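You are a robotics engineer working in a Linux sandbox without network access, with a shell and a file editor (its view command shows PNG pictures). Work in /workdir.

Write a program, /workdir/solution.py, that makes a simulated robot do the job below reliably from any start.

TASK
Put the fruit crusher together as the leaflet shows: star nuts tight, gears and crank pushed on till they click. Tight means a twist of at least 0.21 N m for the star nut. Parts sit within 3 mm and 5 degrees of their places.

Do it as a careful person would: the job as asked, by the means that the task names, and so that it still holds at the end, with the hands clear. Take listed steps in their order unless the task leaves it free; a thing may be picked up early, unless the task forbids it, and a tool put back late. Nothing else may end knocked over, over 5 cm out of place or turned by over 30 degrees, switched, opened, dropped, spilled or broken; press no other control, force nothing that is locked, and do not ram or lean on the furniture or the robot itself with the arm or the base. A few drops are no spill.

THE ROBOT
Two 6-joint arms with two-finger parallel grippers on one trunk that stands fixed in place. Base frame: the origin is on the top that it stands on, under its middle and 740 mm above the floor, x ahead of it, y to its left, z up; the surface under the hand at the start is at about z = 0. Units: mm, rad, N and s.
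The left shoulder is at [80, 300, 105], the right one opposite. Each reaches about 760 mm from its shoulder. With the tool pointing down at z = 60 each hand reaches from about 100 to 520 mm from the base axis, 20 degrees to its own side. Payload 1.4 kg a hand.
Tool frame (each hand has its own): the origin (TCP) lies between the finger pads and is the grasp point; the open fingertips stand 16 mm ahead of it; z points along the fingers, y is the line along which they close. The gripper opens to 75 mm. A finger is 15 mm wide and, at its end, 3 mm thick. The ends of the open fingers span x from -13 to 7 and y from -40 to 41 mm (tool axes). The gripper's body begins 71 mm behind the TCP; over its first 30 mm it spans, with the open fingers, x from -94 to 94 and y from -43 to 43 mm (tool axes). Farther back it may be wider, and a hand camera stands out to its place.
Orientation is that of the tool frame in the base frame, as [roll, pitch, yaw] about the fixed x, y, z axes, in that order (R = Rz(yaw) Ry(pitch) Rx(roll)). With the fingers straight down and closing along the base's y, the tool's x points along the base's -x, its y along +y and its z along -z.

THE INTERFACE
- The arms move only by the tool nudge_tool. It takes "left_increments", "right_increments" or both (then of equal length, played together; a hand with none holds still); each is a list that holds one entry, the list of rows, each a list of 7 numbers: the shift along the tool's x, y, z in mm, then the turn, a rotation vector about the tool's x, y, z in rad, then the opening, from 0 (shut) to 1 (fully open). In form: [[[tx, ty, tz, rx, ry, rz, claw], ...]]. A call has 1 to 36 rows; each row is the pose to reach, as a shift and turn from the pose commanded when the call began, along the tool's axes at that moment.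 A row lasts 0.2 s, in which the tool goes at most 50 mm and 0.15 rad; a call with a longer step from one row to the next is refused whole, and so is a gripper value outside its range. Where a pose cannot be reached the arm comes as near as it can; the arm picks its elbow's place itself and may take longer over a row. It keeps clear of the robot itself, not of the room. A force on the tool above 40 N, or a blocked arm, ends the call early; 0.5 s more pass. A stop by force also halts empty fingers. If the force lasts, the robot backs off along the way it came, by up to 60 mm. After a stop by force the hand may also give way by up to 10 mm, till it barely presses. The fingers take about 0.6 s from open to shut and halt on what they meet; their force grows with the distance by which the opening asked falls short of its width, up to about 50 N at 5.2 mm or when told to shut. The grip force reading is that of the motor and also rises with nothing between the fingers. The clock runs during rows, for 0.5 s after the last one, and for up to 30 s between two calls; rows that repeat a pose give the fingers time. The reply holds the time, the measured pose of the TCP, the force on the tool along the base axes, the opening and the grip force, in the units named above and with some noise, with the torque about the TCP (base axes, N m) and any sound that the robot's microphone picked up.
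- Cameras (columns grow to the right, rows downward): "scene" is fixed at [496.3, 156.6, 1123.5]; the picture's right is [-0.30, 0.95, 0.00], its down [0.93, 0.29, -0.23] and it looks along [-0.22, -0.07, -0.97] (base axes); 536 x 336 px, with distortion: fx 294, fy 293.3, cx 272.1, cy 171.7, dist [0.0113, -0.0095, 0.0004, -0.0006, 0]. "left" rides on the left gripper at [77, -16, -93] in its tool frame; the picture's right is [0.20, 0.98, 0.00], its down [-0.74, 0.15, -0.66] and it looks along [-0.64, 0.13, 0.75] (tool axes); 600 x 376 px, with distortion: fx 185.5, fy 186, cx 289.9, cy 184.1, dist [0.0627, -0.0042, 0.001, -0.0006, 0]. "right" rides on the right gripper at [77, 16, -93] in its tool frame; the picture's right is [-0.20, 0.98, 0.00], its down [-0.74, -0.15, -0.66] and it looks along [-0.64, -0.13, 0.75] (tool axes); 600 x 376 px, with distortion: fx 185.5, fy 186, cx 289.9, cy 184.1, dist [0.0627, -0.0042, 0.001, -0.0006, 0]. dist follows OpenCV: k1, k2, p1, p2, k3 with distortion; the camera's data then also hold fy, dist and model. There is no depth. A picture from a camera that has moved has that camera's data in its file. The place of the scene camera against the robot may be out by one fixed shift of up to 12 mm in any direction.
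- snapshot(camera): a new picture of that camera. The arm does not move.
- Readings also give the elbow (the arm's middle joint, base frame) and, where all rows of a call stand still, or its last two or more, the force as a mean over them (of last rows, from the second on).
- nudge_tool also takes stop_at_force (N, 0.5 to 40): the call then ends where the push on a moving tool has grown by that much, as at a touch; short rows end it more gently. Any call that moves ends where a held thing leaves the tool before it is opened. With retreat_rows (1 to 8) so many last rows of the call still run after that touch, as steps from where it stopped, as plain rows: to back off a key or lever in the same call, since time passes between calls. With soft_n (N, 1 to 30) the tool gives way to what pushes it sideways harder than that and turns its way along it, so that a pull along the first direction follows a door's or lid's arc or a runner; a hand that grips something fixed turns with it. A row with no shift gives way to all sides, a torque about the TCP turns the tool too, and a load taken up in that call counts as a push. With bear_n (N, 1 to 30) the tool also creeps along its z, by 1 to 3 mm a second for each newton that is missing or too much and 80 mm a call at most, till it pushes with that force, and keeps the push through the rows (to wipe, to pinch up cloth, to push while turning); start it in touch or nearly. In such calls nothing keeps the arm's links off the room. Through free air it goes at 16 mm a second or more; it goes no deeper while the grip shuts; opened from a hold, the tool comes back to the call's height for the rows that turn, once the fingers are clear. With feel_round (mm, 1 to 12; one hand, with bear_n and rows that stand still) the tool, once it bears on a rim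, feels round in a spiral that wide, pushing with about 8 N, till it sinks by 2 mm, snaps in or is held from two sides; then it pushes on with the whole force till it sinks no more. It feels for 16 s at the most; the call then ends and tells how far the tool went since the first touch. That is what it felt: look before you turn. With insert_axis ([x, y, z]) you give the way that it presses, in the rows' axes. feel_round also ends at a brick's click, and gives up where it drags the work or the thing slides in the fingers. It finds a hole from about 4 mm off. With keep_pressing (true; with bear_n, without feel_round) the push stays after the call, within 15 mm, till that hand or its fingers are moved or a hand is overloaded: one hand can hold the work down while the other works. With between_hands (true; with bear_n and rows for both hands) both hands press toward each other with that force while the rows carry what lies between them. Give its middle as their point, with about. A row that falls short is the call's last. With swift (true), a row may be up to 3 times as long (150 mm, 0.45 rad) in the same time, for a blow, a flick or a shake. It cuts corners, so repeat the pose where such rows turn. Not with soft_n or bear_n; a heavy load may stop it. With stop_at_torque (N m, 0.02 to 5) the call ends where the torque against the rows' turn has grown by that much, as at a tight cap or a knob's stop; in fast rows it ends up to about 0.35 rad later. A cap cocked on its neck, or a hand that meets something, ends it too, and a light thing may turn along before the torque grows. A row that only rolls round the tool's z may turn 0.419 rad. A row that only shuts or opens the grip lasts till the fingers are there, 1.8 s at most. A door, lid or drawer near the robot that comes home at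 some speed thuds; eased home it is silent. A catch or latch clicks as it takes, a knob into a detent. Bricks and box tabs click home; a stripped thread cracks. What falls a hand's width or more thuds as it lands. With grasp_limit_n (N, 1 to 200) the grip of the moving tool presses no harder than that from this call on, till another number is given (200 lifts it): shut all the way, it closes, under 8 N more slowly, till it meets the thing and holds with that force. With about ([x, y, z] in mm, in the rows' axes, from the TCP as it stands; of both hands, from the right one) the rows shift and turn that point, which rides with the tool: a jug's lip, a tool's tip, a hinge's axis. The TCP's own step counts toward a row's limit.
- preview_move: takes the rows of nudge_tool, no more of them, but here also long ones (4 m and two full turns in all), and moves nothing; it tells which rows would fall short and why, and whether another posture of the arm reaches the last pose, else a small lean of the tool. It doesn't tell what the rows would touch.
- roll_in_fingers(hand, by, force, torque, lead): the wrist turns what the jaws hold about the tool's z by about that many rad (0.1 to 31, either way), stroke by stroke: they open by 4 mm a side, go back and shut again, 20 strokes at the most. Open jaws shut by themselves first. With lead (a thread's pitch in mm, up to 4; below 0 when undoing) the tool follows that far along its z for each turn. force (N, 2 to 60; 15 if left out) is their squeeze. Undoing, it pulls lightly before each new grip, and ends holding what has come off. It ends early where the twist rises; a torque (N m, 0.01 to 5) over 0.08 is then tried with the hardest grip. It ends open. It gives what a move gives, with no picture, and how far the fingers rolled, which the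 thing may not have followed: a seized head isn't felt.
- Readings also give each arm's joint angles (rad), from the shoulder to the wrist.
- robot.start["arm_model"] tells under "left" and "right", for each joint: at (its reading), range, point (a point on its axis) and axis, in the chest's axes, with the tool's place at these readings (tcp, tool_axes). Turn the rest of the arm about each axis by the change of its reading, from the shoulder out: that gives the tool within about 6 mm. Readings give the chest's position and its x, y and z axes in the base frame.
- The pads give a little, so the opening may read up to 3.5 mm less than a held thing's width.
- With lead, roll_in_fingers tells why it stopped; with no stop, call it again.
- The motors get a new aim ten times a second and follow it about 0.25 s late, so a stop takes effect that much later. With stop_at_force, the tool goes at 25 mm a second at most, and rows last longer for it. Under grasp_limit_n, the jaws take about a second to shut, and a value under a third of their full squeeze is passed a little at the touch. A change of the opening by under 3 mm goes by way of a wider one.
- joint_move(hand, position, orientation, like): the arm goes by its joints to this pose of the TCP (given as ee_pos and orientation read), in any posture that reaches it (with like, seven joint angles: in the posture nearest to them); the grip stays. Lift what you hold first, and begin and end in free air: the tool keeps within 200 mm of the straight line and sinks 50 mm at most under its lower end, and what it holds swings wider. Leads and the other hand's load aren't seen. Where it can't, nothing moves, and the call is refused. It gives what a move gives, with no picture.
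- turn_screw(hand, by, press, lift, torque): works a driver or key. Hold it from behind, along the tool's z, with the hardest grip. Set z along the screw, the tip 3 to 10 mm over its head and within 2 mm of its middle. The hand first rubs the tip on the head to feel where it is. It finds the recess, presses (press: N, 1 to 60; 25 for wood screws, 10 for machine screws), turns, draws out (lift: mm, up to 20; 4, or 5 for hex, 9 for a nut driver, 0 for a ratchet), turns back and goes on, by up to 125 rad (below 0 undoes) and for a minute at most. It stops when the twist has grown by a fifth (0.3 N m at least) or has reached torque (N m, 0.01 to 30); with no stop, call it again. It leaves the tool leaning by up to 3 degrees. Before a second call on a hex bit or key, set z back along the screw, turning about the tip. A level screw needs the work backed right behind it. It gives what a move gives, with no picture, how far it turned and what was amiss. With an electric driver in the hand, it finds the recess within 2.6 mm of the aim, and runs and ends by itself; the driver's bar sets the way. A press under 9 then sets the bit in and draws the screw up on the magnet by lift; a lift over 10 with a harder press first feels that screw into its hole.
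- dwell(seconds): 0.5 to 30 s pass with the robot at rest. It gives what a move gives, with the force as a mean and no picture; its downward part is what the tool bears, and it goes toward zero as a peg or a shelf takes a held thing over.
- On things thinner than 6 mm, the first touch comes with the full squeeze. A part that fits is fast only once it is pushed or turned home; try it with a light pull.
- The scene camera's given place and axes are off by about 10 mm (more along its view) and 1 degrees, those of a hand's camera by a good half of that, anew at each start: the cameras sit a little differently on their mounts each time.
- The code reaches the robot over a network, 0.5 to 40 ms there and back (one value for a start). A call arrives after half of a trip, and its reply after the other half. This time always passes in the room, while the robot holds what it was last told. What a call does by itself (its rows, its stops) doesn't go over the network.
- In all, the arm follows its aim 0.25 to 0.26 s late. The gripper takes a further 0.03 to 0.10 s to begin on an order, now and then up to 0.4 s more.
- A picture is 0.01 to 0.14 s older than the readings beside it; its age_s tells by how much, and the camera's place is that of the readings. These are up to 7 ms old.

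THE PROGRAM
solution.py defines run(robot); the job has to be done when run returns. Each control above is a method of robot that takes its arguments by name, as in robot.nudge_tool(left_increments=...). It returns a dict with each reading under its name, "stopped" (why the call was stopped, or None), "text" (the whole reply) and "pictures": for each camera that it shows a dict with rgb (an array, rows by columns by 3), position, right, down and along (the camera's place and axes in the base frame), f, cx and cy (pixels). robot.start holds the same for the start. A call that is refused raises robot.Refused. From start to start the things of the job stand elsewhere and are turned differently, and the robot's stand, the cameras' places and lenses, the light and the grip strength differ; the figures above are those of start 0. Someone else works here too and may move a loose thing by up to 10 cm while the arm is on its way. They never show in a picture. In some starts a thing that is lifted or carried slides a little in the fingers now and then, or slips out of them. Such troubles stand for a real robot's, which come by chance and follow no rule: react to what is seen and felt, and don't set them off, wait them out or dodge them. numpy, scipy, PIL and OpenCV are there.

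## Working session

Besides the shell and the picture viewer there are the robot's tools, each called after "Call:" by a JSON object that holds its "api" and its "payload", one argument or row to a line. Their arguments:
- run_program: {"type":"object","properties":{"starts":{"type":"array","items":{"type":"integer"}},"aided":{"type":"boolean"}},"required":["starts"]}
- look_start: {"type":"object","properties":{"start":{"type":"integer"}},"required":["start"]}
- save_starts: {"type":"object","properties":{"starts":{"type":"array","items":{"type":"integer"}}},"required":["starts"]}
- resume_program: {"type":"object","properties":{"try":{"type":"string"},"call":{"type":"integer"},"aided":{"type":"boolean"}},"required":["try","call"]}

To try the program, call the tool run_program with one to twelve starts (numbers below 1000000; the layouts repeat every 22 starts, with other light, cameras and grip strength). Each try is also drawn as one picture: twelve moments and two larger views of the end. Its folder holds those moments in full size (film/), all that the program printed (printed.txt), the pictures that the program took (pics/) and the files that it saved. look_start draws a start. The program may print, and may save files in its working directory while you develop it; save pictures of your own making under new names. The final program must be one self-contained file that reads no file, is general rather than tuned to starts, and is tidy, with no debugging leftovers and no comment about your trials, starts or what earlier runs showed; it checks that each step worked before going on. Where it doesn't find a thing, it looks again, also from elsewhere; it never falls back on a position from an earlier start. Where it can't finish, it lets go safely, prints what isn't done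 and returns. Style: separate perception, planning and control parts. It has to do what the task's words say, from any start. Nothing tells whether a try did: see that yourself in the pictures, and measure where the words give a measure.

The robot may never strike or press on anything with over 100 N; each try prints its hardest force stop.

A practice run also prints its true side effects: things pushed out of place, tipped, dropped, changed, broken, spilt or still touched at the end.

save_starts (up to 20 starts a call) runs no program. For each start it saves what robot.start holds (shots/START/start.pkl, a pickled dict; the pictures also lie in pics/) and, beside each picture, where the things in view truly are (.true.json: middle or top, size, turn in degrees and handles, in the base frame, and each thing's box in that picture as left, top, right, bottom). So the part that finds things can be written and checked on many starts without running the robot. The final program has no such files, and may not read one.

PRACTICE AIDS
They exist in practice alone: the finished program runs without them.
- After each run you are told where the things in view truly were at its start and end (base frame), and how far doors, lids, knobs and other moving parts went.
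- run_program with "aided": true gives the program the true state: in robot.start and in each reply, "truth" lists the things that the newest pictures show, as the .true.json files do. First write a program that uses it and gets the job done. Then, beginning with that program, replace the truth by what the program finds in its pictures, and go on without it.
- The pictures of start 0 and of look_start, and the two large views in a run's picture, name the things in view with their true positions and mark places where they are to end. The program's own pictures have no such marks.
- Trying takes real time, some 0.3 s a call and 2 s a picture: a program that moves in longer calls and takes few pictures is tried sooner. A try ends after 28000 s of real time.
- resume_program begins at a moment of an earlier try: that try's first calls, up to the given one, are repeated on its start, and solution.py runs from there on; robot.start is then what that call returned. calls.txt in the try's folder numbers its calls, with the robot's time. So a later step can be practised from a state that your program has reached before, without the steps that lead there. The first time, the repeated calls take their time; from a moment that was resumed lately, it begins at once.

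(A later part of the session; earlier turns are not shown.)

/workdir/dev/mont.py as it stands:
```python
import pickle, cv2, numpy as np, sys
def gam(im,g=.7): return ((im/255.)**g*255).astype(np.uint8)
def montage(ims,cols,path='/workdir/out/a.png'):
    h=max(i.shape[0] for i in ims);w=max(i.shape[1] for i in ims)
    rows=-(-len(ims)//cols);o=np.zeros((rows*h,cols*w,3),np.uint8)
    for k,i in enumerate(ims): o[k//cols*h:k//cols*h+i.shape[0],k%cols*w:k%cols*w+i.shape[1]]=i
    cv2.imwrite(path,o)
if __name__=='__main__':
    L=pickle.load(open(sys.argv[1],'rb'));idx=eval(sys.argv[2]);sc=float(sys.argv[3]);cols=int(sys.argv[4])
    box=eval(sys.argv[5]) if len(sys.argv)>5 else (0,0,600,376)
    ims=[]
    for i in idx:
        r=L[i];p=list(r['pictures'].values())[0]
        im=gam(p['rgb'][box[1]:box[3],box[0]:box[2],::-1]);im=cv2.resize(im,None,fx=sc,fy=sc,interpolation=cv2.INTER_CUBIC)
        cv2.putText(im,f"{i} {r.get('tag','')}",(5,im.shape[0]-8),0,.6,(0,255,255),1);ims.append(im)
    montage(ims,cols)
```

```bash
cd /workdir; cat src/l_plans.py src/m_arms.py
```

```text
# ======================================================================
# Planning II: which hand takes a part, how, and where it is put down on the way
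# ======================================================================

BACK_OFF, LIFT, HOVER = 35.0, 30.0, 5.0
PICK_PLAYS, DROP_PLAYS = (8.0, 4.0), (3.5, 2.0)
HOP_COST = 3.0
FIRST_TURN, STROKE_PLAY = 35 * DEG, 4.0


class Station:
    """Equivalent poses in which a part is taken or left, and what each grip of each hand costs there.

    The costs start as cheap guesses; the full check is made only for those that a plan relies on.
    """

    def __init__(self, spaces, grips, poses, extra=0.0, way_out=LIFT * Z, plays=DROP_PLAYS):
        self.spaces, self.grips, self.poses, self.way_out, self.choices = spaces, grips, poses, way_out, plays
        self.tools = poses[:, None] @ np.array([grip.tool for grip in grips])
        self.costs = np.array([self.guess(space) for space in spaces]) + np.reshape(extra, (-1, 1))
        self.plays = {}

    def guess(self, space):
        hand = space.hand
        costs = np.maximum(awkwardness(hand, hand.motors_for(self.tools)),
                           awkwardness(hand, hand.motors_for(moved(self.tools, self.way_out))))
        tools = self.tools[np.isfinite(costs)]
        lowest = space.height(apply(tools, np.vstack([HAND_HULL, hand.camera_shape.corners[8::2]]))).min(-1)
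        costs[np.isfinite(costs)] += np.where(lowest > -3, 0.5 * (1 + tools[:, 2, 2]), np.inf)
        return costs

    def carried(self, variant, grip):
        """Tool poses that are passed with the part in the hand."""
        return np.array([moved(self.tools[variant, grip], self.way_out * k) for k in (0.3, 0.6, 1)])

    def check(self, arm, variant, grip):
        space, tool, width = self.spaces[arm], self.tools[variant, grip], self.grips[grip].width
        hand, leeway = space.hand, self.grips[grip].leeway
        backing = hand.motors_for(np.array([moved(tool @ shift(z=-back), up * Z)
                                            for back, up in ((0, 0), (12, 0), (BACK_OFF, 0), (BACK_OFF, 25))]))
        carrying = hand.motors_for(self.carried(variant, grip))
        best = np.inf, 0.0
        if hand.room(np.vstack([backing[:3], carrying])).min() > 0.03 and hand.room(backing[3]) > -0.1:
            for extra, play in enumerate(self.choices):
                if extra < best[0]:
                    beside, above = map(np.min, space.clearance(backing, min(width + 2 * play, FULL_GAP), fine=True))
                    if above + leeway > 1.0:
                        best = min(best, (extra + crowding(beside + leeway) + 1.5 * max(1 - above / 6, 0) ** 2, play))
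        if best[0] < np.inf:
            best = best[0] + crowding(space.clearance(carrying, width, fine=True)[0].min() + leeway) / 2, best[1]
        self.costs[arm, variant, grip] += best[0]
        self.plays[arm, variant, grip] = best[1]


class StudStation(Station):
    """A nut has to be turned onto its stud before it is let go."""

    def carried(self, variant, grip):
        turning = self.poses[variant] @ rot_z(FIRST_TURN * np.array([0.5, 1])) @ self.grips[grip].tool
        return np.vstack([super().carried(variant, grip), moved(turning, 0.6 * self.way_out), moved(turning, self.way_out)])


def crowding(clearance):
    return 4 * max(1 - clearance / 8, 0) ** 2 if clearance > 0.3 else np.inf


def wrist_levers(hand, tools, points, direction):
    """With what lever a force along the direction at each point bends the wrist of a hand at each tool pose."""
    links = hand.links_at(np.nan_to_num(hand.motors_for(tools)))
    return np.linalg.norm([(np.cross(points - link[..., :3, 3], direction) * link[..., :3, axis]).sum(-1)
                           for link, axis in zip(links[3:], (1, 0, 2))], axis=0)


@dataclass
class Hop:
    """One carry: the hand takes the part at source with the grip and leaves it at target."""
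    hand: Hand
    grip: Grip
    source: np.ndarray
    target: np.ndarray
    pick_play: float
    drop_play: float
    final: bool
    cost: float


def cheapest_chain(first, rests, last, most_hops):
    """The cheapest carries from first to last by way of rests, as (cost, [(from, to, arm, grip)])."""
    grip_costs = np.array([grip.cost for grip in first.grips]) + HOP_COST
    takes, leaves = [first] + [take for _, take in rests], [leave for leave, _ in rests] + [last]
    taking = np.array([(s.costs.min(1) + grip_costs).ravel() for s in takes])
    leaving = np.array([s.costs.min(1).ravel() for s in leaves])
    reached, history, best = np.r_[0, np.full(len(rests), np.inf)], [], (np.inf, [])
    for _ in range(most_hops):
        holding = reached[:, None] + taking
        arriving = holding.min(0) + leaving
        history.append((holding.argmin(0), arriving.argmin(1)))
        if arriving[-1].min() < best[0]:
            chain, to = [], len(rests)
            for sources, holds in reversed(history):
                chain.insert(0, (takes[sources[holds[to]]], leaves[to], *divmod(holds[to], len(first.grips))))
                to = sources[holds[to]] - 1
            best = arriving[-1].min(), chain
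        reached = np.r_[np.inf, arriving[:-1].min(1)]
    return best


def checked_chain(first, rests, last, most_hops):
    """The first carry of the cheapest chain that stands the full check, or None."""
    for _ in range(1500):
        cost, chain = cheapest_chain(first, rests, last, most_hops)
        if not chain:
            return None
        uses = [(station, arm, station.costs[arm, :, grip].argmin(), grip)
                for source, target, arm, grip in chain for station in (source, target)]
        doubtful = [use for use in uses if use[1:] not in use[0].plays]
        if not doubtful:
            (source, arm, start, grip), (target, _, end, _) = uses[:2]
            return Hop(source.spaces[arm].hand, first.grips[grip], source.poses[start], target.poses[end],
                       source.plays[arm, start, grip], target.plays[arm, end, grip], target is last, cost)
        doubtful[0][0].check(*doubtful[0][1:])
    return None


class Planner:
    def __init__(self, world):
        self.world = world

    def seat_station(self, spaces, grips, seat):
        kind, frame = seat.kind, self.world.frame.pose
        outward = frame[:3, :3] @ seat.outward
        poses, extra = frame @ seat.local @ kind.symmetries, 0.0
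        if kind is DISH:
            leans = np.array([6, 8, 11])
            poses = np.array([turned(p, -lean * DEG * p[:3, 1], apply(p, (kind.shape.low[0] + 3, 0, 0)))
                              for p in poses for lean in leans])
            extra = np.tile(leans / 5, 2)
        elif kind in (WHITE_ROLLER, BLACK_ROLLER):
            drops = np.array([0, 5, 9])
            poses, extra = np.vstack([moved(poses, drop * Z) for drop in drops]), np.repeat(drops / 4, len(poses))
        elif kind in (NUT, CRANK):
            poses = poses[0] @ rot_z(np.arange(24) * PI / 12)
            extra = (1 + poses[:, 2, 0]) * (kind is CRANK)
        station = (StudStation if kind is NUT else Station)(spaces, grips, poses, extra, outward * (seat.travel + HOVER))
        station.costs[..., [not grip.mounts for grip in grips]] = np.inf
        if seat.clicks:
            station.costs += [wrist_levers(space.hand, station.tools, poses[0, :3, 3], outward) / 30 for space in spaces]
        return station

    def free_spots(self, space, part):
        """Places on the board with room around them: near the part, and near some within easy reach."""
        board, reach = self.world.board, part.shape.radius
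        half = board.shape.high[:2] - max(0.8 * reach, 35)
        spots = apply(board.pose, grid(np.linspace(-half[0], half[0], 14), np.linspace(-half[1], half[1], 38), 15))
        room = space.distances(spots, 150.0) - reach
        wishes = [part.middle[:2], (430, 0), (400, 220), (400, -220), (260, 380), (260, -380)]
        picks = {np.argmin(np.linalg.norm(spots[:, :2] - wish, axis=1) + 6 * np.maximum(55 - room, 0)) for wish in wishes}
        return [spots[k, :2] for k in sorted(picks) if room[k] > 12]

    def rest_stations(self, spaces, grips, part):
        """Pairs of stations, for leaving the part on the board and for taking it up again."""
        kind, pairs = part.kind, []
        rests = kind.rests[:2] if kind is NUT and part.pose[2, 2] < -0.5 else kind.rests[:1]
        tilts = [0.0] + [sign * kind.teeter * share for share in (0.5, 1) for sign in SIGNS if kind.teeter]
        for spot, rest in itertools.product(self.free_spots(spaces[0], part), rests):
            yaws = np.arange(0, 2 * PI / (kind.symmetry if rest[2, 2] > 0.9 else 1) - 0.01, PI / 6)
            for yaw in yaws:
                leans = [(abs(t), turn(t * axis) @ rest) for t in tilts for axis in ((X, Y) if t else (X,))]
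                poses = np.array([kind.standing(rot_z(yaw) @ lean, *spot, BOARD_TOP) for _, lean in leans])
                extra = np.repeat([5 * tilt for tilt, _ in leans], kind.symmetry) + norm(spot - part.middle[:2]) / 600
                pairs.append((Station(spaces, grips, (poses[:, None] @ kind.symmetries).reshape(-1, 4, 4), extra),
                              Station(spaces, grips, poses[0] @ kind.symmetries, 0.2, plays=PICK_PLAYS)))
        return pairs

    def first_station(self, spaces, part):
        """Where the part is now; in a hand, the grip that it is held with is the only one to begin with."""
        hand, kind = self.world.holder(part), part.kind
        if not hand:
            return Station(spaces, kind.grips, part.pose @ kind.symmetries, plays=PICK_PLAYS)
        actual = Grip(inverse(part.local), hand.grip.width, 1.0, hand.grip.mounts, leeway=1.5)
        station, use = Station(spaces, kind.grips + [actual], part.pose[None]), (self.world.hands.index(hand), 0, len(kind.grips))
        station.costs[:] = np.inf
        station.costs[use] = station.plays[use] = 0.0
        return station

    def next_hop(self, part, seat):
        """The first carry on the part's way to its seat."""
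        spaces = [Space(self.world, hand, ignore=[part], other_arm=False) for hand in self.world.hands]
        first = self.first_station(spaces, part)
        last = self.seat_station(spaces, first.grips, seat)
        hop = checked_chain(first, [], last, 1)
        if not hop or hop.cost > 3 * HOP_COST:
            hop = checked_chain(first, self.rest_stations(spaces, first.grips, part), last, 4) or hop
        if not hop:
            raise Setback(f"no way to take the {part.kind.name} to its seat")
        return hop

    def way_to_put_down(self, part):
        """A carry that leaves a held part on the board."""
        spaces = [Space(self.world, hand, ignore=[part], other_arm=False) for hand in self.world.hands]
        first = self.first_station(spaces, part)
        for leave, _ in self.rest_stations(spaces, first.grips, part):
            hop = checked_chain(first, [], leave, 1)
            if hop:
                return hop
        raise Setback(f"no place to put the {part.kind.name} down")


@dataclass
class Stroke:
    """A hand's turn of a nut: from this pose of the tool in the seat's axes, clockwise by the angle."""
    hand: Hand
    tool: np.ndarray
    angle: float
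    worth: float


def first_turn(world, hand, end, travel):
    """The longest turn with which the hand can bring the nut that it holds to this pose on the top of its stud."""
    angles, space = np.arange(FIRST_TURN, 110 * DEG, 5 * DEG), Space(world, hand, other_arm=False)
    tools, fits = end @ rot_z(angles) @ inverse(hand.held.local), np.ones(len(angles), bool)
    for out in (travel - 2, travel + 20):
        motors = hand.motors_for(moved(tools, out * Z))
        fits &= hand.room(motors) > 0.06
        if fits.any():
            fits[fits] = space.clearance(motors[fits], hand.gap, fine=True)[0] > 3.5
    return angles[max(np.argmin(np.r_[fits, False]) - 1, 0)]


def best_stroke(world, seat):
    """The longest turn that a hand can give the nut all the way down its stud."""
    yaws, strokes = -np.arange(72) * 5 * DEG, []
    for hand, depth, lean in itertools.product(world.hands, (9, 12), range(0, 36, 5)):
        space, fits = Space(world, hand, ignore=[seat.part], other_arm=False), np.ones(len(yaws), bool)
        tools = rot_z(yaws) @ shift(z=NUT_TOP - depth / 2) @ rot_y(PI - lean * DEG) @ shift(1, 0, depth / 2 - 16)
        for out in (0, seat.travel):
            motors = hand.motors_for(world.frame.pose @ seat.local @ moved(tools, out * Z))
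            fits &= hand.room(motors) > 0.04
            if fits.any():
                fits[fits] = space.clearance(motors[fits], NUT_WIDTH + 2 * STROKE_PLAY, fine=True)[0] > 2
        for first in np.flatnonzero(fits):
            angle = (np.argmin(np.r_[np.roll(fits, -first)[:25], False]) - 1) * 5 * DEG
            strokes.append(Stroke(hand, tools[first], angle, angle * (1 + depth / 30 - lean / 100)))
    best = max(strokes, key=lambda stroke: stroke.worth, default=None)
    if not best or best.angle < 10 * DEG:
        raise Setback("no room to turn the star nut")
    return best


def framing(x, y):
    """How far inside a hand's picture, and how far beside its shut fingers, the ray x, y, 1 lies."""
    return np.min([1.35 - np.abs(x), 0.9 - np.abs(y), 0.7 * (np.abs(x) - y - 0.1)], axis=0)


def viewpoints(hand, points, distances, count=12000):
    """Joint angles, chosen by chance, at which the hand's camera has one of the points beside its fingers.

    Returns them with the camera's poses and what it costs to go there, the cheapest first.
    """
    rng = np.random.default_rng(2)
    points = points[rng.integers(len(points), size=count)]
    postures = rng.uniform([-0.5, 0, 0, 0.9, 0.4, -2], [0.5, 0, 0, 3.5, 2.75, 2], (count, 6))
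    postures[:, 0] -= hand.side * np.arctan2(*(points - arm_foot(hand.side))[:, 1::-1].T)
    cameras = hand.tool_at(postures) @ hand.camera.local
    rays = rng.uniform([-0.75, -0.9, 1], [0.75, 0.9, 1], (10 * count, 3))
    rays = unit(rays[framing(*rays.T[:2]) > 0.22][:count])
    cameras[:, :3, 3] = points - np.einsum("nij,nj->ni", cameras[:, :3, :3], rays) * rng.uniform(*distances, (count, 1))
    motors = hand.motors_for(cameras @ inverse(hand.camera.local))
    costs = np.nan_to_num(awkwardness(hand, motors) + sweep(hand.motors, motors) / 500, nan=np.inf, posinf=np.inf)
    order = np.argsort(costs)[:np.isfinite(costs).sum()]
    return motors[order], cameras[order], costs[order]


def in_the_open(bodies, point, eyes):
    """Which of the eyes have none of the bodies between themselves and the point."""
    sees = np.ones(len(eyes), bool)
    for shape, placed in bodies:
        back = inverse(placed)
        margin = min(3.0, shape.outside_by(apply(back, point[None]))[0] - 0.5)
        sees[sees] = ~shape.hides(apply(back, point), apply(back, eyes[sees]), margin)
    return sees


def cheapest_free(space, motors, costs):
    """The number of the cheapest posture that is well clear of everything, or None."""
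    order = np.argsort(costs)[:min(np.isfinite(costs).sum(), 600)]
    for first in range(0, len(order), 30):
        some = order[first:first + 30]
        some = some[space.free(motors[some], space.hand.gap if space.hand.held else SHUT, space.hand.held) > 22]
        if len(some):
            return some[0]
    return None


def view_for(space, thing, point, distances, taste):
    """Joint angles from which the hand's camera sees a point of a thing, or None.

    taste gives a cost for directions from the point to the camera.
    """
    motors, cameras, costs = viewpoints(space.hand, point[None], distances)
    rays = cameras[:, :3, 3] - point
    costs += np.linalg.norm(rays, axis=1) / 60 + taste(unit(rays))
    costs[(rays[:, 2] < 0) | ~in_the_open(space.world.bodies(but=thing) + space.other_arm, point, point + rays)] = np.inf
    best = cheapest_free(space, motors, costs)
    return None if best is None else motors[best]


def view_quality(cameras, point, blinds=()):
    """How well a camera at each of these poses shows a point that lies low, from 0 to 1."""
    rays = cameras[:, :3, 3] - point
    x, y, z = -np.einsum("nji,nj->in", cameras[:, :3, :3], rays)
    x, y, distance = x / np.maximum(z, 1), y / np.maximum(z, 1), np.linalg.norm(rays, axis=1)
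    quality = np.prod(np.clip([5 * framing(x, y), 4 * rays[:, 2] / distance - 1.9, (420 - distance) / 260], 0, 1), axis=0)
    quality[quality > 0] *= in_the_open(blinds, point, cameras[quality > 0, :3, 3])
    return quality


def most_telling_view(world, points, wishes, earlier):
    """The hand and its joint angles that show most of what the earlier camera poses have not; or None."""
    options = []
    for hand in world.hands:
        motors, cameras, costs = (values[:1500] for values in viewpoints(hand, points, (150, 300)))
        cameras, gains = np.vstack([cameras, *(camera[None] for camera in earlier)]), 0.0
        for point, wish in zip(points, wishes):
            blinds = [(shape, placed) for shape, placed in world.bodies() if norm(placed[:3, 3] - point) < 2.5 * shape.radius]
            new, old = np.split(view_quality(cameras, point, blinds), [len(motors)])
            new_rays, old_rays = np.split(unit(cameras[:, :3, 3] - point), [len(motors)])
            sameness = 0.6 + 0.4 * np.exp(12 * (new_rays @ old_rays[old > 0].T - 1))
            gains += wish * new * np.prod(1 - np.minimum(1.6 * old[old > 0], 0.95) * sameness, axis=1)
        costs = (costs + sweep(world.other(hand).motors, PARKED) / 150) / 6 - np.log(gains + 1e-9)
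        best = cheapest_free(Space(world, hand, other_arm=False, floor=world.unseen_height), motors, costs)
        options += [] if best is None else [(costs[best], hand, motors[best])]
    return min(options, key=lambda option: option[0])[1:] if options else None
# ======================================================================
# Control I: moving the soft arms
# ======================================================================

STIFFNESS = np.array([80, 80, 80, 10, 10, 10]) * 1e3
FRICTION_LAG = np.array([4.5, 12, 9, 7, 7.5, 6.5]) * 1e-3
OWN_DROOP = np.array([0, -2.5, 0, 0, 0, 0]) * 1e-3


def motor_angles(reply, hand):
    """The joint readings, refined by the finer reading of the tool's place."""
    angles = np.array(reply[hand.name + "_joint angles"])[[0, 1, 3, 4, 5, 6]]
    jacobian = tool_jacobian(hand.side, angles)[:3]
    miss = np.array(reply[hand.name + "_ee_pos"]) - forward(hand.side, angles)[:3, 3]
    return angles + jacobian.T @ np.linalg.solve(jacobian @ jacobian.T + 1e5 * np.eye(3), miss)


class Arm:
    """Commands one arm. The aim is what its joints are told; they trail it by their friction and their load."""

    def __init__(self, robot, hand, on_reply):
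        self.robot, self.hand, self.on_reply = robot, hand, on_reply
        self.direction, self.trim, self.opening = np.zeros(6), np.zeros(6), 1.0
        self.read(robot.start)
        self.aim, self.aim_is_sure = hand.motors, False

    def read(self, reply):
        self.hand.read(motor_angles(reply, self.hand), self.direction)
        self.hand.gap = reply[self.hand.name + "_finger_gap"]
        self.force, self.torque = (np.array(reply[self.hand.name + key]) for key in ("_wrist_force", "_ft_torque"))

    def make_aim_sure(self):
        """After a stop the robot sets the aim by itself; this sets it to a known one. Needs free air."""
        if not self.aim_is_sure:
            aim = np.clip(self.hand.motors, JOINT_LOW + 0.02, JOINT_HIGH - 0.02)
            tool = forward(self.hand.side, aim)
            self.on_reply(self.robot.joint_move(
                hand=self.hand.name, position=tool[:3, 3].tolist(),
                orientation=Rotation.from_matrix(tool[:3, :3]).as_euler("xyz").tolist()))
            self.aim, self.aim_is_sure = aim, True

    def play(self, aims, openings=None, **options):
        """Runs through the aims, with the fingers' opening for each if given; returns the last reply."""
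        side, pace = self.hand.side, 2.8 if "swift" in options else 1.0
        stops, rows = [self.aim, *np.clip(aims, JOINT_LOW + 0.005, JOINT_HIGH - 0.005)], []
        for last, aim, opening in zip(stops, stops[1:], openings or itertools.repeat(self.opening)):
            stride = np.divide(difference(forward(side, last), forward(side, aim)), (44, 0.13)).max()
            rows += [np.append(row, opening) for row in np.linspace(last, aim, int(stride / pace) + 2)[1:]]
        while True:
            rows = np.array(rows)
            twists = np.array([to_twist(t) for t in inverse(forward(side, self.aim)) @ forward(side, rows[:36, :6])])
            count = (np.maximum.accumulate(np.linalg.norm(twists[:, 3:], axis=1)) < 2.6).sum()
            increments = {self.hand.name + "_increments": [np.c_[twists[:count], rows[:count, 6]].tolist()]}
            reply = self.robot.nudge_tool(**increments, **options)
            self.on_reply(reply)
            self.aim, self.opening, rows = rows[count - 1, :6], float(rows[count - 1, 6]), rows[count:]
            if reply["stopped"] or "out of reach" in reply["text"]:
                self.aim, self.aim_is_sure, rows = self.hand.motors, False, []
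            if not len(rows):
                return reply

    def give(self, motors, force, point, torque=(0, 0, 0)):
        """How far the aim must lie beyond the joints for the hand to press with a force at a point, and a torque."""
        wrench = np.r_[force, np.cross(point, force) + torque]
        return wrench @ adjoint(self.hand.base) @ joint_screws(self.hand.side, motors + self.hand.errors) / STIFFNESS

    def unloaded(self, motors):
        """The aim at which the joints rest at these angles with no pull on them."""
        held = self.hand.held
        if not held:
            return motors + OWN_DROOP
        middle = apply(self.hand.tool_at(motors) @ held.local, held.shape.middle)
        return motors + OWN_DROOP + self.give(motors, held.kind.weight * Z, middle)

    def lead(self, path):
        """The aims that draw the joints along the path against their friction.

        What settling has just found to be needed beyond that is kept for each joint till it turns round.
        """
        aims, last, trim, self.trim = [], self.hand.motors.copy(), self.trim, np.zeros(6)
        for motors in path:
            moving = np.abs(motors - last) > 0.002
            direction = np.where(moving, np.sign(motors - last), self.direction)
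            trim, last, self.direction = trim * (direction == self.direction), np.where(moving, motors, last), direction
            aims.append(self.unloaded(motors) + FRICTION_LAG * direction + trim)
        return aims

    def glide(self, path, openings=None):
        """Follows the path through free air."""
        aims = self.lead(path)
        if self.play(aims + aims[-1:], openings and openings + openings[-1:])["stopped"]:
            raise Setback(f"the {self.hand.name} arm was stopped on its way")

    def travel(self, stops, opening):
        """Goes through the stops by its joints, easing into the last; the fingers move once it is well on its way."""
        self.make_aim_sure()
        path, self.trim = [self.hand.motors], np.zeros(6)
        for stop in stops:
            path += list(np.linspace(path[-1], stop, int(sweep(path[-1], stop) / (40 if self.hand.held else 55)) + 2)[1:])
        path = path[1:-1] + [path[-2] + share * (path[-1] - path[-2]) for share in (0.7, 0.92, 1.0)]
        waiting = min(3, len(path) - 1)
        self.glide(path, [self.opening] * waiting + [opening] * (len(path) - waiting))

    def joints_for(self, tools):
        path = self.hand.motors_for(np.array([self.hand.eased(tool) for tool in tools]))
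        if not ((path > JOINT_LOW - 0.02) & (path < JOINT_HIGH + 0.02)).all():
            raise Setback(f"the {self.hand.name} arm cannot reach that far")
        return path

    def straight(self, tool, step):
        """Joint angles along the straight line from where the tool is to this pose."""
        start = self.hand.tool.pose
        distance, angle = difference(start, tool)
        count = int(max(distance / step, angle / 0.08)) + 1
        return self.joints_for([between(start, tool, (k + 1) / count) for k in range(count)])

    def line(self, tool, step=10.0):
        self.glide(self.straight(tool, step))

    def press(self, path, force, point, torque=(0, 0, 0), begin=0.0):
        """Follows the path while a force at a point, given in the tool's axes, builds up from a share of it."""
        count = int((1 - begin) * norm(force) / 4) + 1
        path = list(path) + [path[-1]] * max(count - len(path), 0)
        shares = np.minimum(begin + (1 - begin) * np.arange(1, len(path) + 1) / count, 1)
        aims = [aim + share * self.give(motors, force, apply(self.hand.tool_at(motors), point), torque)
                for aim, motors, share in zip(self.lead(path), path, shares)]
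        if self.play(aims + aims[-1:])["stopped"]:
            raise Setback(f"the {self.hand.name} arm was stopped while it pressed")

    def relax(self):
        """Eases the aim back to where the joints are, so that the hand presses on nothing."""
        aim, self.trim = self.unloaded(self.hand.motors), np.zeros(6)
        self.play(np.linspace(self.aim, aim, int(sweep(self.aim, aim) / 15) + 2)[1:])

    def settle(self, tool, tolerance=1.2, tries=4, point=(0, 0, 10), free=np.zeros(3)):
        """Corrects until the point, given in the tool's axes, is within the tolerance, but for the free direction.

        Returns by how much it still misses.
        """
        for count in range(tries + 1):
            miss = apply(tool, point) - apply(self.hand.tool.pose, point)
            aside = miss - 0.8 * free * (miss @ free)
            if count == tries or norm(aside) < tolerance and difference(tool, self.hand.tool.pose)[1] < 0.8 * DEG:
                lag = self.aim - self.unloaded(self.hand.motors) - FRICTION_LAG * self.direction
                self.trim = np.clip(lag, -FRICTION_LAG, FRICTION_LAG) * (norm(aside) < 2 * tolerance)
                return norm(aside)
            wanted = self.straight(moved(tool, aside - miss), np.inf)[-1]
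            error, rest = wanted - self.hand.motors, self.unloaded(wanted)
            moving, onward = np.abs(error) > 0.0018, np.sign(error) == self.direction
            self.direction = np.where(moving, np.sign(error), self.direction)
            aim = np.where(moving, np.where(onward, self.aim + error, rest + FRICTION_LAG * self.direction), self.aim)
            slack = FRICTION_LAG * [2, 2, 2, 4, 4, 4] + (0.0 if self.aim_is_sure else 0.02)
            self.play([np.clip(aim, rest - slack, rest + slack)] * 2)

    def set_gap(self, gap, **options):
        self.opening = float(np.clip(gap / FULL_GAP, 0, 1))
        self.play([self.aim] * 2, **options)
```

```bash
cd /workdir/dev; cat harness.py xfull.py lg.sh st.py ov.py; python st.py 021; ls /workdir /workdir/tries 2>/dev/null | head -60
```

```text
# ---------------------------------------------------------------- development harness
import pickle, time, traceback, os
np.set_printoptions(precision=1, suppress=True, linewidth=200)
LOGF = None
def log(*a):
    global LOGF
    if LOGF is None: LOGF = open('log.txt', 'w')
    print(f'{CLOCK[0]:6.1f}', *a, file=LOGF, flush=True)
LIMIT = [2600, 4500]; T0 = time.time(); CLOCK = [0.0]; COUNT = {'calls': 0, 'pics': 0}; TRUTH = [None]
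class Spy:
    def __init__(s, robot): s.robot = robot; s.start = robot.start; s.Refused = robot.Refused; s.f = open('replies.pkl', 'wb'); pickle.dump(('start', {}, robot.start), s.f); s.last = robot.start
    def __getattr__(s, name):
        def call(**kw):
            if CLOCK[0] > LIMIT[0] or time.time() - T0 > LIMIT[1]: raise SystemError('time cap')
            r = getattr(s.robot, name)(**kw); COUNT['calls'] += 1
            if name == 'snapshot': COUNT['pics'] += 1; TRUTH[0] = r.get('truth'); SEEN.append(TRUTH[0] or [])
            else: s.last = r
            CLOCK[0] = r.get('clock', CLOCK[0])
            keep = dict(r)
            if 'pictures' in r: keep['pictures'] = {k: dict(p, rgb=cv2.imencode('.png', p['rgb'], [cv2.IMWRITE_PNG_COMPRESSION, 1])[1]) for k, p in r['pictures'].items()}
            pickle.dump((name, kw, keep), s.f); s.f.flush()
            odd = [l for l in r['text'].split('\n') if not l.startswith(('clock', 'left', 'right', 'chest', 'taken'))]
            if odd or r['stopped']: log(f"   #{COUNT['calls']} {name}:", r['stopped'], *odd)
            return r
        return call
def tw(a, b): return to_twist(inverse(a) @ b) * [1, 1, 1, 1 / DEG, 1 / DEG, 1 / DEG]
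def overlay(picture, shape, placed, covers, name, text):
    c = Contour(picture, shape, placed, covers, 1200)
    mid = c.pixels.mean(0) if len(c.pixels) else picture.size / 2
    half = int(np.clip(1.25 * np.abs(c.pixels - mid).max() if len(c.pixels) else 200, 30, 200)); sc = 160 / half
    M = np.array([[sc, 0, 160 - sc * mid[0]], [0, sc, 160 - sc * mid[1]]])
    im = cv2.warpAffine(((picture.image / 255).clip(0, 1) ** .65 * 255).astype(np.uint8)[:, :, ::-1].copy(), M, (320, 320), flags=cv2.INTER_CUBIC)
    for p in c.pixels @ M[:, :2].T + M[:, 2]: cv2.circle(im, (int(p[0] + .5), int(p[1] + .5)), 0, (255, 255, 0), -1)
    cv2.putText(im, text, (3, 14), 0, .45, (0, 255, 255), 1); os.makedirs('ov', exist_ok=True); cv2.imwrite(f'ov/{name}.jpg', im)
_follow = Eyes.follow; _sight = Eyes.sight; SIGHTS = []
def sight(self, *a, **k): SIGHTS.append(_sight(self, *a, **k)); return SIGHTS[-1]
def follow(self, picture, thing, *a, **k):
    m = shift(*thing.shape.middle); e = thing.pose @ m; cam = picture.pose; SIGHTS.clear(); s = _follow(self, picture, thing, *a, **k)
    if s.length > 0:
        n = thing.kind.name.split()[-1]; d = cam @ s.placed @ m; who = [h.name[0] for h in self.world.hands if h.camera is picture.camera]
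        log(f"   p{COUNT['pics']}{''.join(who)} {n} e{s.edges:.2f} t{s.tint:.2f} sh{s.share:.2f} len{s.length:.0f} d", d[:3, 3] - e[:3, 3], rotation_vector(d @ inverse(e)) / DEG, '' if s is SIGHTS[0] else f'WIDE from {SIGHTS[0].score:.2f}', '' if s.seen else 'UNSEEN')
        if thing.kind is not FRAME or s.score < .5 or COUNT['pics'] < 12: overlay(picture, thing.shape, s.placed, self.covers(picture, thing), f"{COUNT['pics']:03d}_{n}", f"p{COUNT['pics']} {n} {s.edges:.2f} {s.tint:.2f}")
    return s
Eyes.sight = sight; Eyes.follow = follow
KN = {'pulp dish': DISH, 'bearing': BEARING, 'long-shafted roller': WHITE_ROLLER, 'short-shafted roller': BLACK_ROLLER, 'hopper': HOPPER, 'star nut': NUT, 'white gear': WHITE_GEAR, 'black gear': BLACK_GEAR, 'crank': CRANK}
def pose_from_truth(t):
    n = t['name']; k = KN[n]; c = t['centre']; yaw = t['yaw'] * DEG; tilt = t['tilt']; R = rot_z(yaw)
    if 'roller' in n: R = R @ rot_x(-PI / 2)
    elif n in ('pulp dish', 'hopper'): R = R @ rot_z(-PI / 2)
    elif n == 'crank': R = R @ (rot_y(14 * DEG) if tilt < 45 else rot_x(PI / 2))
    elif n == 'bearing' and tilt > 45: R = R @ (rot_y(PI / 2) if t['foot_top_z'][1] - t['foot_top_z'][0] < 21 else rot_x(PI / 2))
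    elif n == 'star nut': R = R @ rot_x(tilt * DEG) @ rot_z(.19)
    elif 'gear' in n: R = rot_y(tilt * DEG * (1 if c[0] > 330 else -1)) @ R
    return moved(R, np.array(c) - apply(R, k.shape.middle))
def truth_near(thing):
    c = [t for t in TRUTH[0] or [] if KN.get(t['name']) is thing.kind]
    if not c: return None
    t = min(c, key=lambda t: norm(t['centre'] - thing.middle)); f = [x['centre'] for x in TRUTH[0] if x['name'] == 'crusher frame']
    return (np.array(t['centre']) - (f[0] if f else 0) + ([0, 0, 58] if f else 0), t['yaw'], t['tilt'])
def put_truth(p, t):
    T = pose_from_truth(t); flat = t['tilt'] in (0, 90, 180)
    p.put(None, T, spread((1.5, 1.5, .3 if flat else 1.5), (.3, .3, 3) if flat else 4))
def truth_start(J, truth):
    W = J.world; tr = {t['name']: t for t in truth}; F = tr['crusher frame']['centre']
    W.board.put(None, shift(*tr['crusher board']['centre'][:2], 12), spread((2, 2, .01), (.01, .01, .2))); W.frame.put(None, shift(F[0], F[1], 12), spread((.3, .3, .05), (.03, .03, .1)))
    for t in truth:
        if t['name'] in KN: put_truth([p for p in J.parts if p.kind is KN[t['name']] and not p.known][0], t)
    for p in J.parts:
        if not p.known: p.put(None, shift(500, -600 + 60 * J.parts.index(p), 0), spread(1, 1))
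    J.scout.has_surveyed = True
def short_trace():
    import sys; t, e, tb = sys.exc_info(); return ' > '.join(f'{f.name}:{f.lineno}' for f in traceback.extract_tb(tb)[1:]) + f' {t.__name__} {e}'
def guarded(main):
    def run(robot):
        t0 = time.process_time()
        try: main(Spy(robot))
        except Exception: print(short_trace()); log(traceback.format_exc())
        print(f"clock {CLOCK[0]:.0f} cpu {time.process_time() - t0:.0f}", COUNT)
    return run
# ---- checkpoints for resume_program
def _statics():
    S = {}
    for n, v in list(globals().items()):
        if isinstance(v, (type, Kind, Shape)): S[n] = v
        if isinstance(v, Kind):
            S[n + '.shape'] = v.shape
            for i, g in enumerate(v.grips): S[f'{n}.g{i}'] = g
    return S
def save_state(name, robot, obj):
    ids = {id(v): n for n, v in _statics().items()}; ids[id(robot)] = 'robot'
    class P(pickle.Pickler):
        def persistent_id(s, o): return ids.get(id(o))
    with open(f'state_{name}.pkl', 'wb') as f: P(f).dump(obj)
    log('STATE', name, 'call', COUNT['calls'])
def load_state(path, robot):
    S = _statics(); S['robot'] = robot
    class U(pickle.Unpickler):
        def persistent_load(s, n): return S[n]
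    obj = U(open(path, 'rb')).load()
    if hasattr(type(robot.robot), 'sync'): robot.robot.sync(obj[0] if isinstance(obj, tuple) else obj)
    return obj
def traced(cls, names, say):
    for n in names:
        def make(f, n):
            def g(self, *a, **k):
                r = f(self, *a, **k); log(f' {n}', *[x for x in a if isinstance(x, (int, float))], *say(self)); return r
            return g
        if n in vars(cls): setattr(cls, n, make(vars(cls)[n], n))
def fit_say(F):
    r = F.handler.robot.last; n = F.hand.name
    return (inverse(F.frame.pose) @ F.part.pose)[:3, 3] - F.seat.local[:3, 3], rotation_vector(inverse(F.frame.pose) @ F.part.pose @ inverse(F.goal)) / DEG, 'F', np.array(r[n + '_wrist_force']), 'gap', F.hand.gap, truth_near(F.part)
for c in [v for v in list(globals().values()) if isinstance(v, type) and issubclass(v, Fitting)]: traced(c, 'align poise push bring_home'.split(), fit_say)
traced(Tightening, 'strokes wrench'.split(), lambda T: (f'out {T.out:.1f} twist {T.twist:.2f} gap {T.hand.gap} rise {T.rise:.1f} angle {T.stroke.angle / DEG:.0f} F', T.arm.force, (inverse(T.tool()) @ T.hand.tool.pose)[:3, 3]))
_choose = Job.choose; _recover = Job.recover; _take = Handler.take; _settle = Arm.settle; _advance = Job.advance
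def choose(J, seat):
    hop, part = _choose(J, seat); T = hop.target @ hop.grip.tool
    log('==', seat.name, hop.hand.name, 'held' if hop.hand.held else 'lies', part.middle, 'grip', hop.grip.tool[:3, 2], hop.grip.tool[:3, 3], 'final' if hop.final else 'rest', T[:3, 3], T[:3, 2], round(hop.cost, 1), f'cpu{time.process_time():.0f}'); return hop, part
def recover(J, e): log('!! SETBACK', e, short_trace()); _recover(J, e)
def take(H, hop, part): _take(H, hop, part); log(' took gap', hop.hand.gap, 'inhand', tw(inverse(hop.grip.tool), part.local), truth_near(part))
def settle(A, *a, **k):
    n = COUNT['calls']; m = _settle(A, *a, **k); log(f'   settle {m:.1f} in', COUNT['calls'] - n); return m
def advance(J, seat):
    had = seat.part; _advance(J, seat); i = J.seats.index(seat)
    if seat.done: log('DONE', i, seat.name, tw(seat.nearest(seat.part.local), seat.part.local), truth_near(seat.part), frame_truth()); save_state(i, J.robot, J)
    elif seat.part and not had and seat.kind is NUT: save_state(f'{i}n', J.robot, J)
def frame_truth(): return [(t['centre'][:2], t['yaw']) for t in TRUTH[0] or [] if t['name'] == 'crusher frame']
SEEN = []
def all_truth(robot):
    out = []
    for T in SEEN[::-1] + [robot.start.get('truth') or []]:
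        for t in T:
            if not any(u['name'] == t['name'] and (t['name'] not in ('bearing', 'star nut') or np.allclose(u['centre'], t['centre'], atol=5)) for u in out): out.append(t)
    return out
def survey_log(S):
    W = S.world; tr = all_truth(S.handler.robot); F = [t['centre'] for t in tr if t['name'] == 'crusher frame']; d = (np.array(F[0]) - W.frame.middle) * [1, 1, 0] if F else np.zeros(3)
    for th in W.things:
        c = [t for t in tr if KN.get(t['name']) is th.kind or t['name'] == 'crusher ' + th.kind.name]; o = ''
        if c:
            t = min(c, key=lambda t: norm(t['centre'] - th.middle)); o = th.middle + d - t['centre']
            if t['name'] in KN: o = o, round(th.kind.angle_between(pose_from_truth(t), th.pose) / DEG), t['tilt']
        log('SURVEY' + ' ODD' * (isinstance(o, tuple) and (norm(o[0]) > 12 or o[1] > 20)), th.kind.name, th.known, th.middle, th.pose[2, :3], o)
Job.choose = choose; Job.recover = recover; Handler.take = take; Arm.settle = settle; Job.advance = advance
JOB = [None]
_persist = Job.persist; SKIP = [True]
def persist(J, step, is_done):
    ok = _persist(J, step, is_done); seat = getattr(step, 'args', [None])[0]
    if not ok and seat is not None:
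        print('GAVE UP', J.seats.index(seat), seat.name); log('GAVE UP', seat.name)
        if SKIP[0] and J.seats.index(seat) >= 8 and _persist(J, J.withdraw, lambda: all(not h.held for h in J.world.hands)): return True
    return ok
Job.persist = persist
_survey = Scout.survey; _further = Scout.look_further; _again = Scout.find_again; _adopt = Finder.adopt
def survey(S):
    _survey(S); survey_log(S); print(f"survey {CLOCK[0]:.0f}s pics {COUNT['pics']} cpu {time.process_time():.0f} unknown", [t.kind.name for t in S.world.things if not t.known]); save_state('s', S.handler.robot, JOB[0])
def look_further(S, F, hints):
    _further(S, F, hints); p = F.album[-1]; p.number = COUNT['pics']
    log('view', p.pose[:3, 3], p.pose[:3, 2], f'cpu{time.process_time():.0f}', [t.kind.name for t in S.world.things if not t.known] if F.studied else '', [(g.kind.name, g.middle.round().tolist(), round(g.support, 2)) for g in sorted(F.guesses, key=lambda g: -g.support)[:4]])
def adopt(F, g):
    th = F.missing(g.kind)[0]; _adopt(F, g); log('adopt', g.kind.name, g.middle, g.pose[2, :3], round(g.support, 2), len(g.sightings), truth_near(th))
Scout.survey = survey; Scout.look_further = look_further; Finder.adopt = adopt
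def main(robot):
    Job.MOST_SETBACKS = 4; JOB[0] = Job(robot); JOB[0].run()
run = guarded(main)
#!/bin/bash
# lg.sh run t0 t1 [maxlines]
awk -v a=$2 -v b=$3 '$1>=a && $1<=b' /workdir/runs/$1/log.txt | grep -v "${SKIP:-settle\|frame e\|hopper e\|board e\|STATE}" | sed 's/array//; s/np.float64//g; s/  */ /g; s/(\[/[/g; s/\])/]/g; s/\[ /[/g; s/ \]/]/g; s/nudge_tool: //; s/advance:[0-9]* > //g' | cut -c1-${W:-150} | head -${4:-80}
# per seat summary of a batch: python st.py 021 [starts]
import sys,glob,re,numpy as np
num=lambda s:[float(x) for x in re.findall(r'-?\d+\.?\d*(?:e-?\d+)?',s)]
for f in sorted(glob.glob(f'/workdir/runs/{sys.argv[1]}_start*/log.txt')):
    n=f.split('_start')[1].split('/')[0]
    if sys.argv[2:] and n not in sys.argv[2:]: continue
    t0=0;out=[];tr=al=hops=sb=0
    for l in open(f):
        w=l.split()
        if len(w)<2: continue
        if w[1]=='poise': tr+=1
        if w[1]=='align': al+=1
        if w[1]=='took': hops+=1
        if w[1]=='!!': sb+=1
        if w[1]=='DONE' or w[1:3]==['STATE','s'] or w[1]=='GAVE':
            out.append(f"{w[2] if w[1]!='GAVE' else 'X'}:{float(w[0])-t0:.0f}"+(f'h{hops}' if hops>1 else '')+(f't{tr}' if tr>1+(w[2]=='0') else '')+'!'*sb);t0=float(w[0]);tr=al=hops=sb=0
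    print(n,' '.join(out),f'= {t0:.0f}')
# python dev/ov.py cols run:pattern ...   montage of overlays
import sys,glob,cv2
from mont import montage
fs=[]
for a in sys.argv[2:]:
    r,p=a.split(':')
    for q in p.split(','): fs+=sorted(glob.glob(f'/workdir/runs/{r}/ov/{q}*.jpg'))
print(len(fs));montage([cv2.imread(f) for f in fs[:24]],int(sys.argv[1]))
1 s:161 0:42 1:44 2:38 3:58 4:48 5:48t2 6:41 7:41 8:184 9:226h2t2 10:166t9 11:133h2t7 12:222t11! = 1450
10 s:151 0:34 1:49 2:48 3:42 X:74!!!! = 399
13 s:124 0:47 1:54 X:631t96!!!! = 857
4 s:123 0:49 1:105t12 2:44 3:43 4:78h2 5:41 6:62t5 7:57! 8:177 9:299h3! 10:80t3 11:91t5 X:168h8 = 1418
5 s:137 0:51 1:48 2:301t41! 3:51 4:146t16 5:60 X:324!!!! = 1117
8 s:125 0:49 1:166h2t15 2:44 3:193h2t22 4:45 5:37 6:47t2 7:50 8:178 9:206h2 10:45 11:324t27! 12:118t7 = 1626
/workdir:
dev
out
pics
runs
shots
solution.py
src
start0
```

```bash
cd /workdir/dev; W=170 ./lg.sh 021_start10 322 400 60; echo; W=190 SKIP='settle\|frame e\|hopper e\|board e\|STATE\| p[0-9]' ./lg.sh 021_start4 1245 1420 40
```

```text
 324.7 p51r bearing e0.89 t0.66 sh0.53 len229 d [1.8 -0.2 0.2] [-0.6 0.5 -0.1] 
 324.7 DONE 3 bearing [-0.3 -1.2 0.5 0.5 0.5 -0.1] ([22., -56., 87.], 90.0, 0) [[290.0, -40.0], 90.0)]
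 324.7 == bearing right lies [284.7 -443.5 28.8] grip [0. 0. -1.] [-5. 0. 24.] rest [460.2 -347.1 36.] [0. 0. -1.] 9.3 cpu70
 338.6 p52r bearing e0.83 t0.90 sh0.29 len120 d [0.8 -0.2 -0.1] [-0. -0. 0.1] 
 340.7 !! SETBACK the bearing is not where it was take:3001 > take:2384 > reach:2375 > watch:2355 Missing the bearing is not where it was
 346.1 view [198.6 -445.1 200.7] [0.5 -0.5 -0.7] cpu71 []
 352.2 view [380.6 -424.2 181.5] [-0.4 -0.6 -0.7] cpu74 ['bearing'] [('bearing', [286.0, -443.0, 28.0], (0.3)), ('bearing', [286.0, -443.0, 28.0], (0.26)), ('bearing', [2
 352.2 adopt bearing [284.9 -443.3 28.8] [0. 0. 1.] 0.68 2 ([282., -438., 29.], -86.0, 0)
 352.2 == bearing right lies [284.8 -443.3 29.] grip [0. 0. -1.] [-5. 0. 24.] rest [460.2 -347.3 36.] [0. 0. -1.] 9.3 cpu77
 357.4 p57r bearing e0.81 t0.88 sh0.30 len132 d [0.4 -0.3 0.] [-0. 0. -0.] 
 358.8 p58r bearing e0.81 t0.91 sh0.06 len31 d [0. -0.2 0.2] [-0. 0. 0.] UNSEEN
 358.8 !! SETBACK the bearing is not where it was take:3001 > take:2384 > reach:2375 > watch:2355 Missing the bearing is not where it was
 364.3 view [201. -426.1 199.3] [0.6 -0.4 -0.7] cpu78 []
 369.2 view [387. -428.5 181.8] [-0.4 -0.6 -0.7] cpu79 ['bearing'] [('bearing', [286.0, -444.0, 28.0], (0.24)), ('bearing', [286.0, -444.0, 28.0], (0.17)), ('bearing', [2
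 369.2 adopt bearing [284.9 -443.4 28.6] [-0. -0. 1.] 0.63 2 ([282., -438., 29.], -86.0, 0)
 369.2 == bearing right lies [284.9 -443.4 28.9] grip [0. 0. -1.] [-5. 0. 24.] rest [460.1 -347.5 36.] [0. 0. -1.] 9.3 cpu85
 377.4 p62r bearing e0.81 t0.84 sh0.35 len134 d [0.1 0.1 0.] [0. 0.1 -0.1] 
 378.8 !! SETBACK the bearing is not where it was take:3001 > take:2384 > reach:2375 > watch:2355 Missing the bearing is not where it was
 383.3 view [200.2 -424.6 198.2] [0.6 -0.4 -0.7] cpu86 []
 388.4 view [386. -429.1 181.9] [-0.4 -0.6 -0.7] cpu87 ['bearing'] [('bearing', [285.0, -443.0, 28.0], (0.23)), ('bearing', [285.0, -443.0, 28.0], (0.14)), ('bearing', [2
 388.4 adopt bearing [284.8 -443.2 28.9] [0. 0. 1.] 0.62 2 ([282., -438., 29.], -86.0, 0)
 388.4 == bearing right lies [284.8 -443.2 29.] grip [0. 0. -1.] [-5. 0. 24.] rest [460. -347.5 36.] [0. 0. -1.] 9.3 cpu93
 396.6 p67r bearing e0.83 t0.87 sh0.30 len124 d [0.4 0.1 -0.1] [0. 0. -0.] 
 398.0 p68r bearing e0.84 t0.83 sh0.06 len35 d [-0.2 -0.8 0.7] [-0.1 -0.1 -0.1] UNSEEN
 398.0 !! SETBACK the bearing is not where it was take:3001 > take:2384 > reach:2375 > watch:2355 Missing the bearing is not where it was
 398.8 GAVE UP bearing

1245.0 #667 None heard: pop
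1245.0 push 8.065291952609954 -1 3 [-0.9 6.7 0.6] [0.3 -0.2 0.2] F [1.9 -1.9 -0.9] gap 20.2 ([-22., 104., 79.], -3.0, 90)
1246.8 bring_home [-0.9 2.3 1.2] [0.2 0.2 0.5] F [1.1 3. 0.7] gap 20.2 ([-22., 104., 79.], -3.0, 90)
1249.7 DONE 11 black gear [-0.4 -1.6 -0.3 -1.9 -0.8 0.] ([-23., 80., 82.], 0.0, 90) [[290.0, -40.0], 90.0)]
1249.7 == crank left lies [484.2 303.3 36.6] grip [0.1 0. -1.] [-0.1 0. 19.6] rest [464.5 216.2 33.4] [0. 0.1 -1.] 13.6 cpu140
1268.0 took gap 20.9 inhand [0.7 0.9 1.6 0.1 -0.4 -1.4] ([182., 348., 52.], 138.0, 14)
1268.0 == crank left held [482.5 301.9 63.3] grip [0.1 0. -1.] [-0.6 -0.9 18.] rest [449.6 157.7 32.] [-0.1 -0.1 -1.] 14.2 cpu143
1280.3 == crank left lies [464.9 185. 37.6] grip [0.4 0. -0.9] [-3.4 0. 19.8] final [318.1 62.5 97.2] [0.3 -0.9 -0.3] 9.5 cpu144
1295.6 took gap 21.0 inhand [0.4 -0. -0.2 0.9 0.1 0.5] ([166., 230., 53.], 60.0, 15)
1295.6 == crank left held [465.9 185.5 64.3] grip [0.4 -0. -0.9] [-3.8 0.4 20.] rest [435.2 203.1 34.8] [0.1 -0.1 -1.] 13.5 cpu147
1308.9 == crank left lies [460.9 187.1 37.8] grip [0.4 0. -0.9] [-3.4 0. 19.8] final [318.8 62.3 97.2] [0.3 -0.9 -0.3] 9.3 cpu148
1317.2 took gap 21.2 inhand [2.7 -0.1 2.2 0.9 0.8 0.9] ([164., 232., 54.], -31.0, 15)
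1317.2 == crank left held [463.8 185.7 65.8] grip [0.4 -0. -0.9] [-6.4 0.5 17.5] rest [433.8 203.9 33.] [0.1 -0.1 -1.] 13.7 cpu150
1326.5 == crank left lies [464. 185. 37.6] grip [0.4 0. -0.9] [-3.4 0. 19.8] final [319.1 62.1 97.1] [0.3 -0.9 -0.3] 9.4 cpu151
1335.8 took gap 21.1 inhand [2.8 -0.4 -0.6 0.2 -1. 2.5] ([167., 230., 54.], -30.0, 14)
1335.8 == crank left held [467.5 183.3 66.1] grip [0.4 -0. -0.9] [-5.8 0.8 20.6] rest [435.5 203.2 35.8] [0.1 -0.1 -1.] 13.5 cpu152
1344.9 == crank left lies [464.2 183.4 37.7] grip [0.4 0. -0.9] [-3.4 0. 19.8] final [319.4 61.8 97.1] [0.3 -0.9 -0.3] 9.4 cpu153
1352.4 took gap 21.1 inhand [2. -0.4 -0.1 0.2 -0.6 0.9] ([165., 229., 54.], -31.0, 15)
1352.4 == crank left held [465.2 183.1 66.1] grip [0.4 -0. -0.9] [-5.2 0.6 20.] rest [436.4 202.3 35.1] [0.1 -0.1 -1.] 13.6 cpu155
1362.1 == crank left lies [463.9 185.1 37.7] grip [0.4 0. -0.9] [-3.4 0. 19.8] final [319.7 61.8 97.1] [0.3 -0.9 -0.3] 9.4 cpu156
1373.2 took gap 21.1 inhand [3.9 -0. 3.3 0.7 0.1 2.] ([165., 232., 53.], -30.0, 15)
1373.2 == crank left held [466.7 184.3 65.6] grip [0.4 -0. -0.9] [-7.4 0.5 16.5] rest [434. 203.5 32.2] [0.1 -0.1 -1.] 13.9 cpu158
1382.6 == crank left lies [462.2 184.3 37.7] grip [0.4 0. -0.9] [-3.4 0. 19.8] final [319.9 61.7 97.1] [0.3 -0.9 -0.3] 9.4 cpu159
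1391.0 took gap 21.1 inhand [1.4 -0. 1. 1. 1.2 2.] ([161., 230., 56.], -30.0, 15)
1391.0 == crank left held [463.2 182.3 67.6] grip [0.4 -0. -0.9] [-5.3 0.5 18.7] rest [436.6 202. 33.8] [0.1 -0.1 -1.] 13.7 cpu161
1400.3 == crank left lies [464.6 183.6 37.7] grip [0.4 0. -0.9] [-3.4 0. 19.8] final [320.1 61.6 97.1] [0.3 -0.9 -0.3] 9.4 cpu162
1408.7 took gap 21.1 inhand [1.6 -0.3 1.5 0.7 0.3 0.9] ([166., 230., 56.], -33.0, 15)
1408.7 == crank left held [467. 182.8 68.6] grip [0.4 -0. -0.9] [-5.1 0.6 18.3] rest [437. 201.9 33.4] [0.1 -0.1 -1.] 13.7 cpu164
1417.9 GAVE UP crank
```

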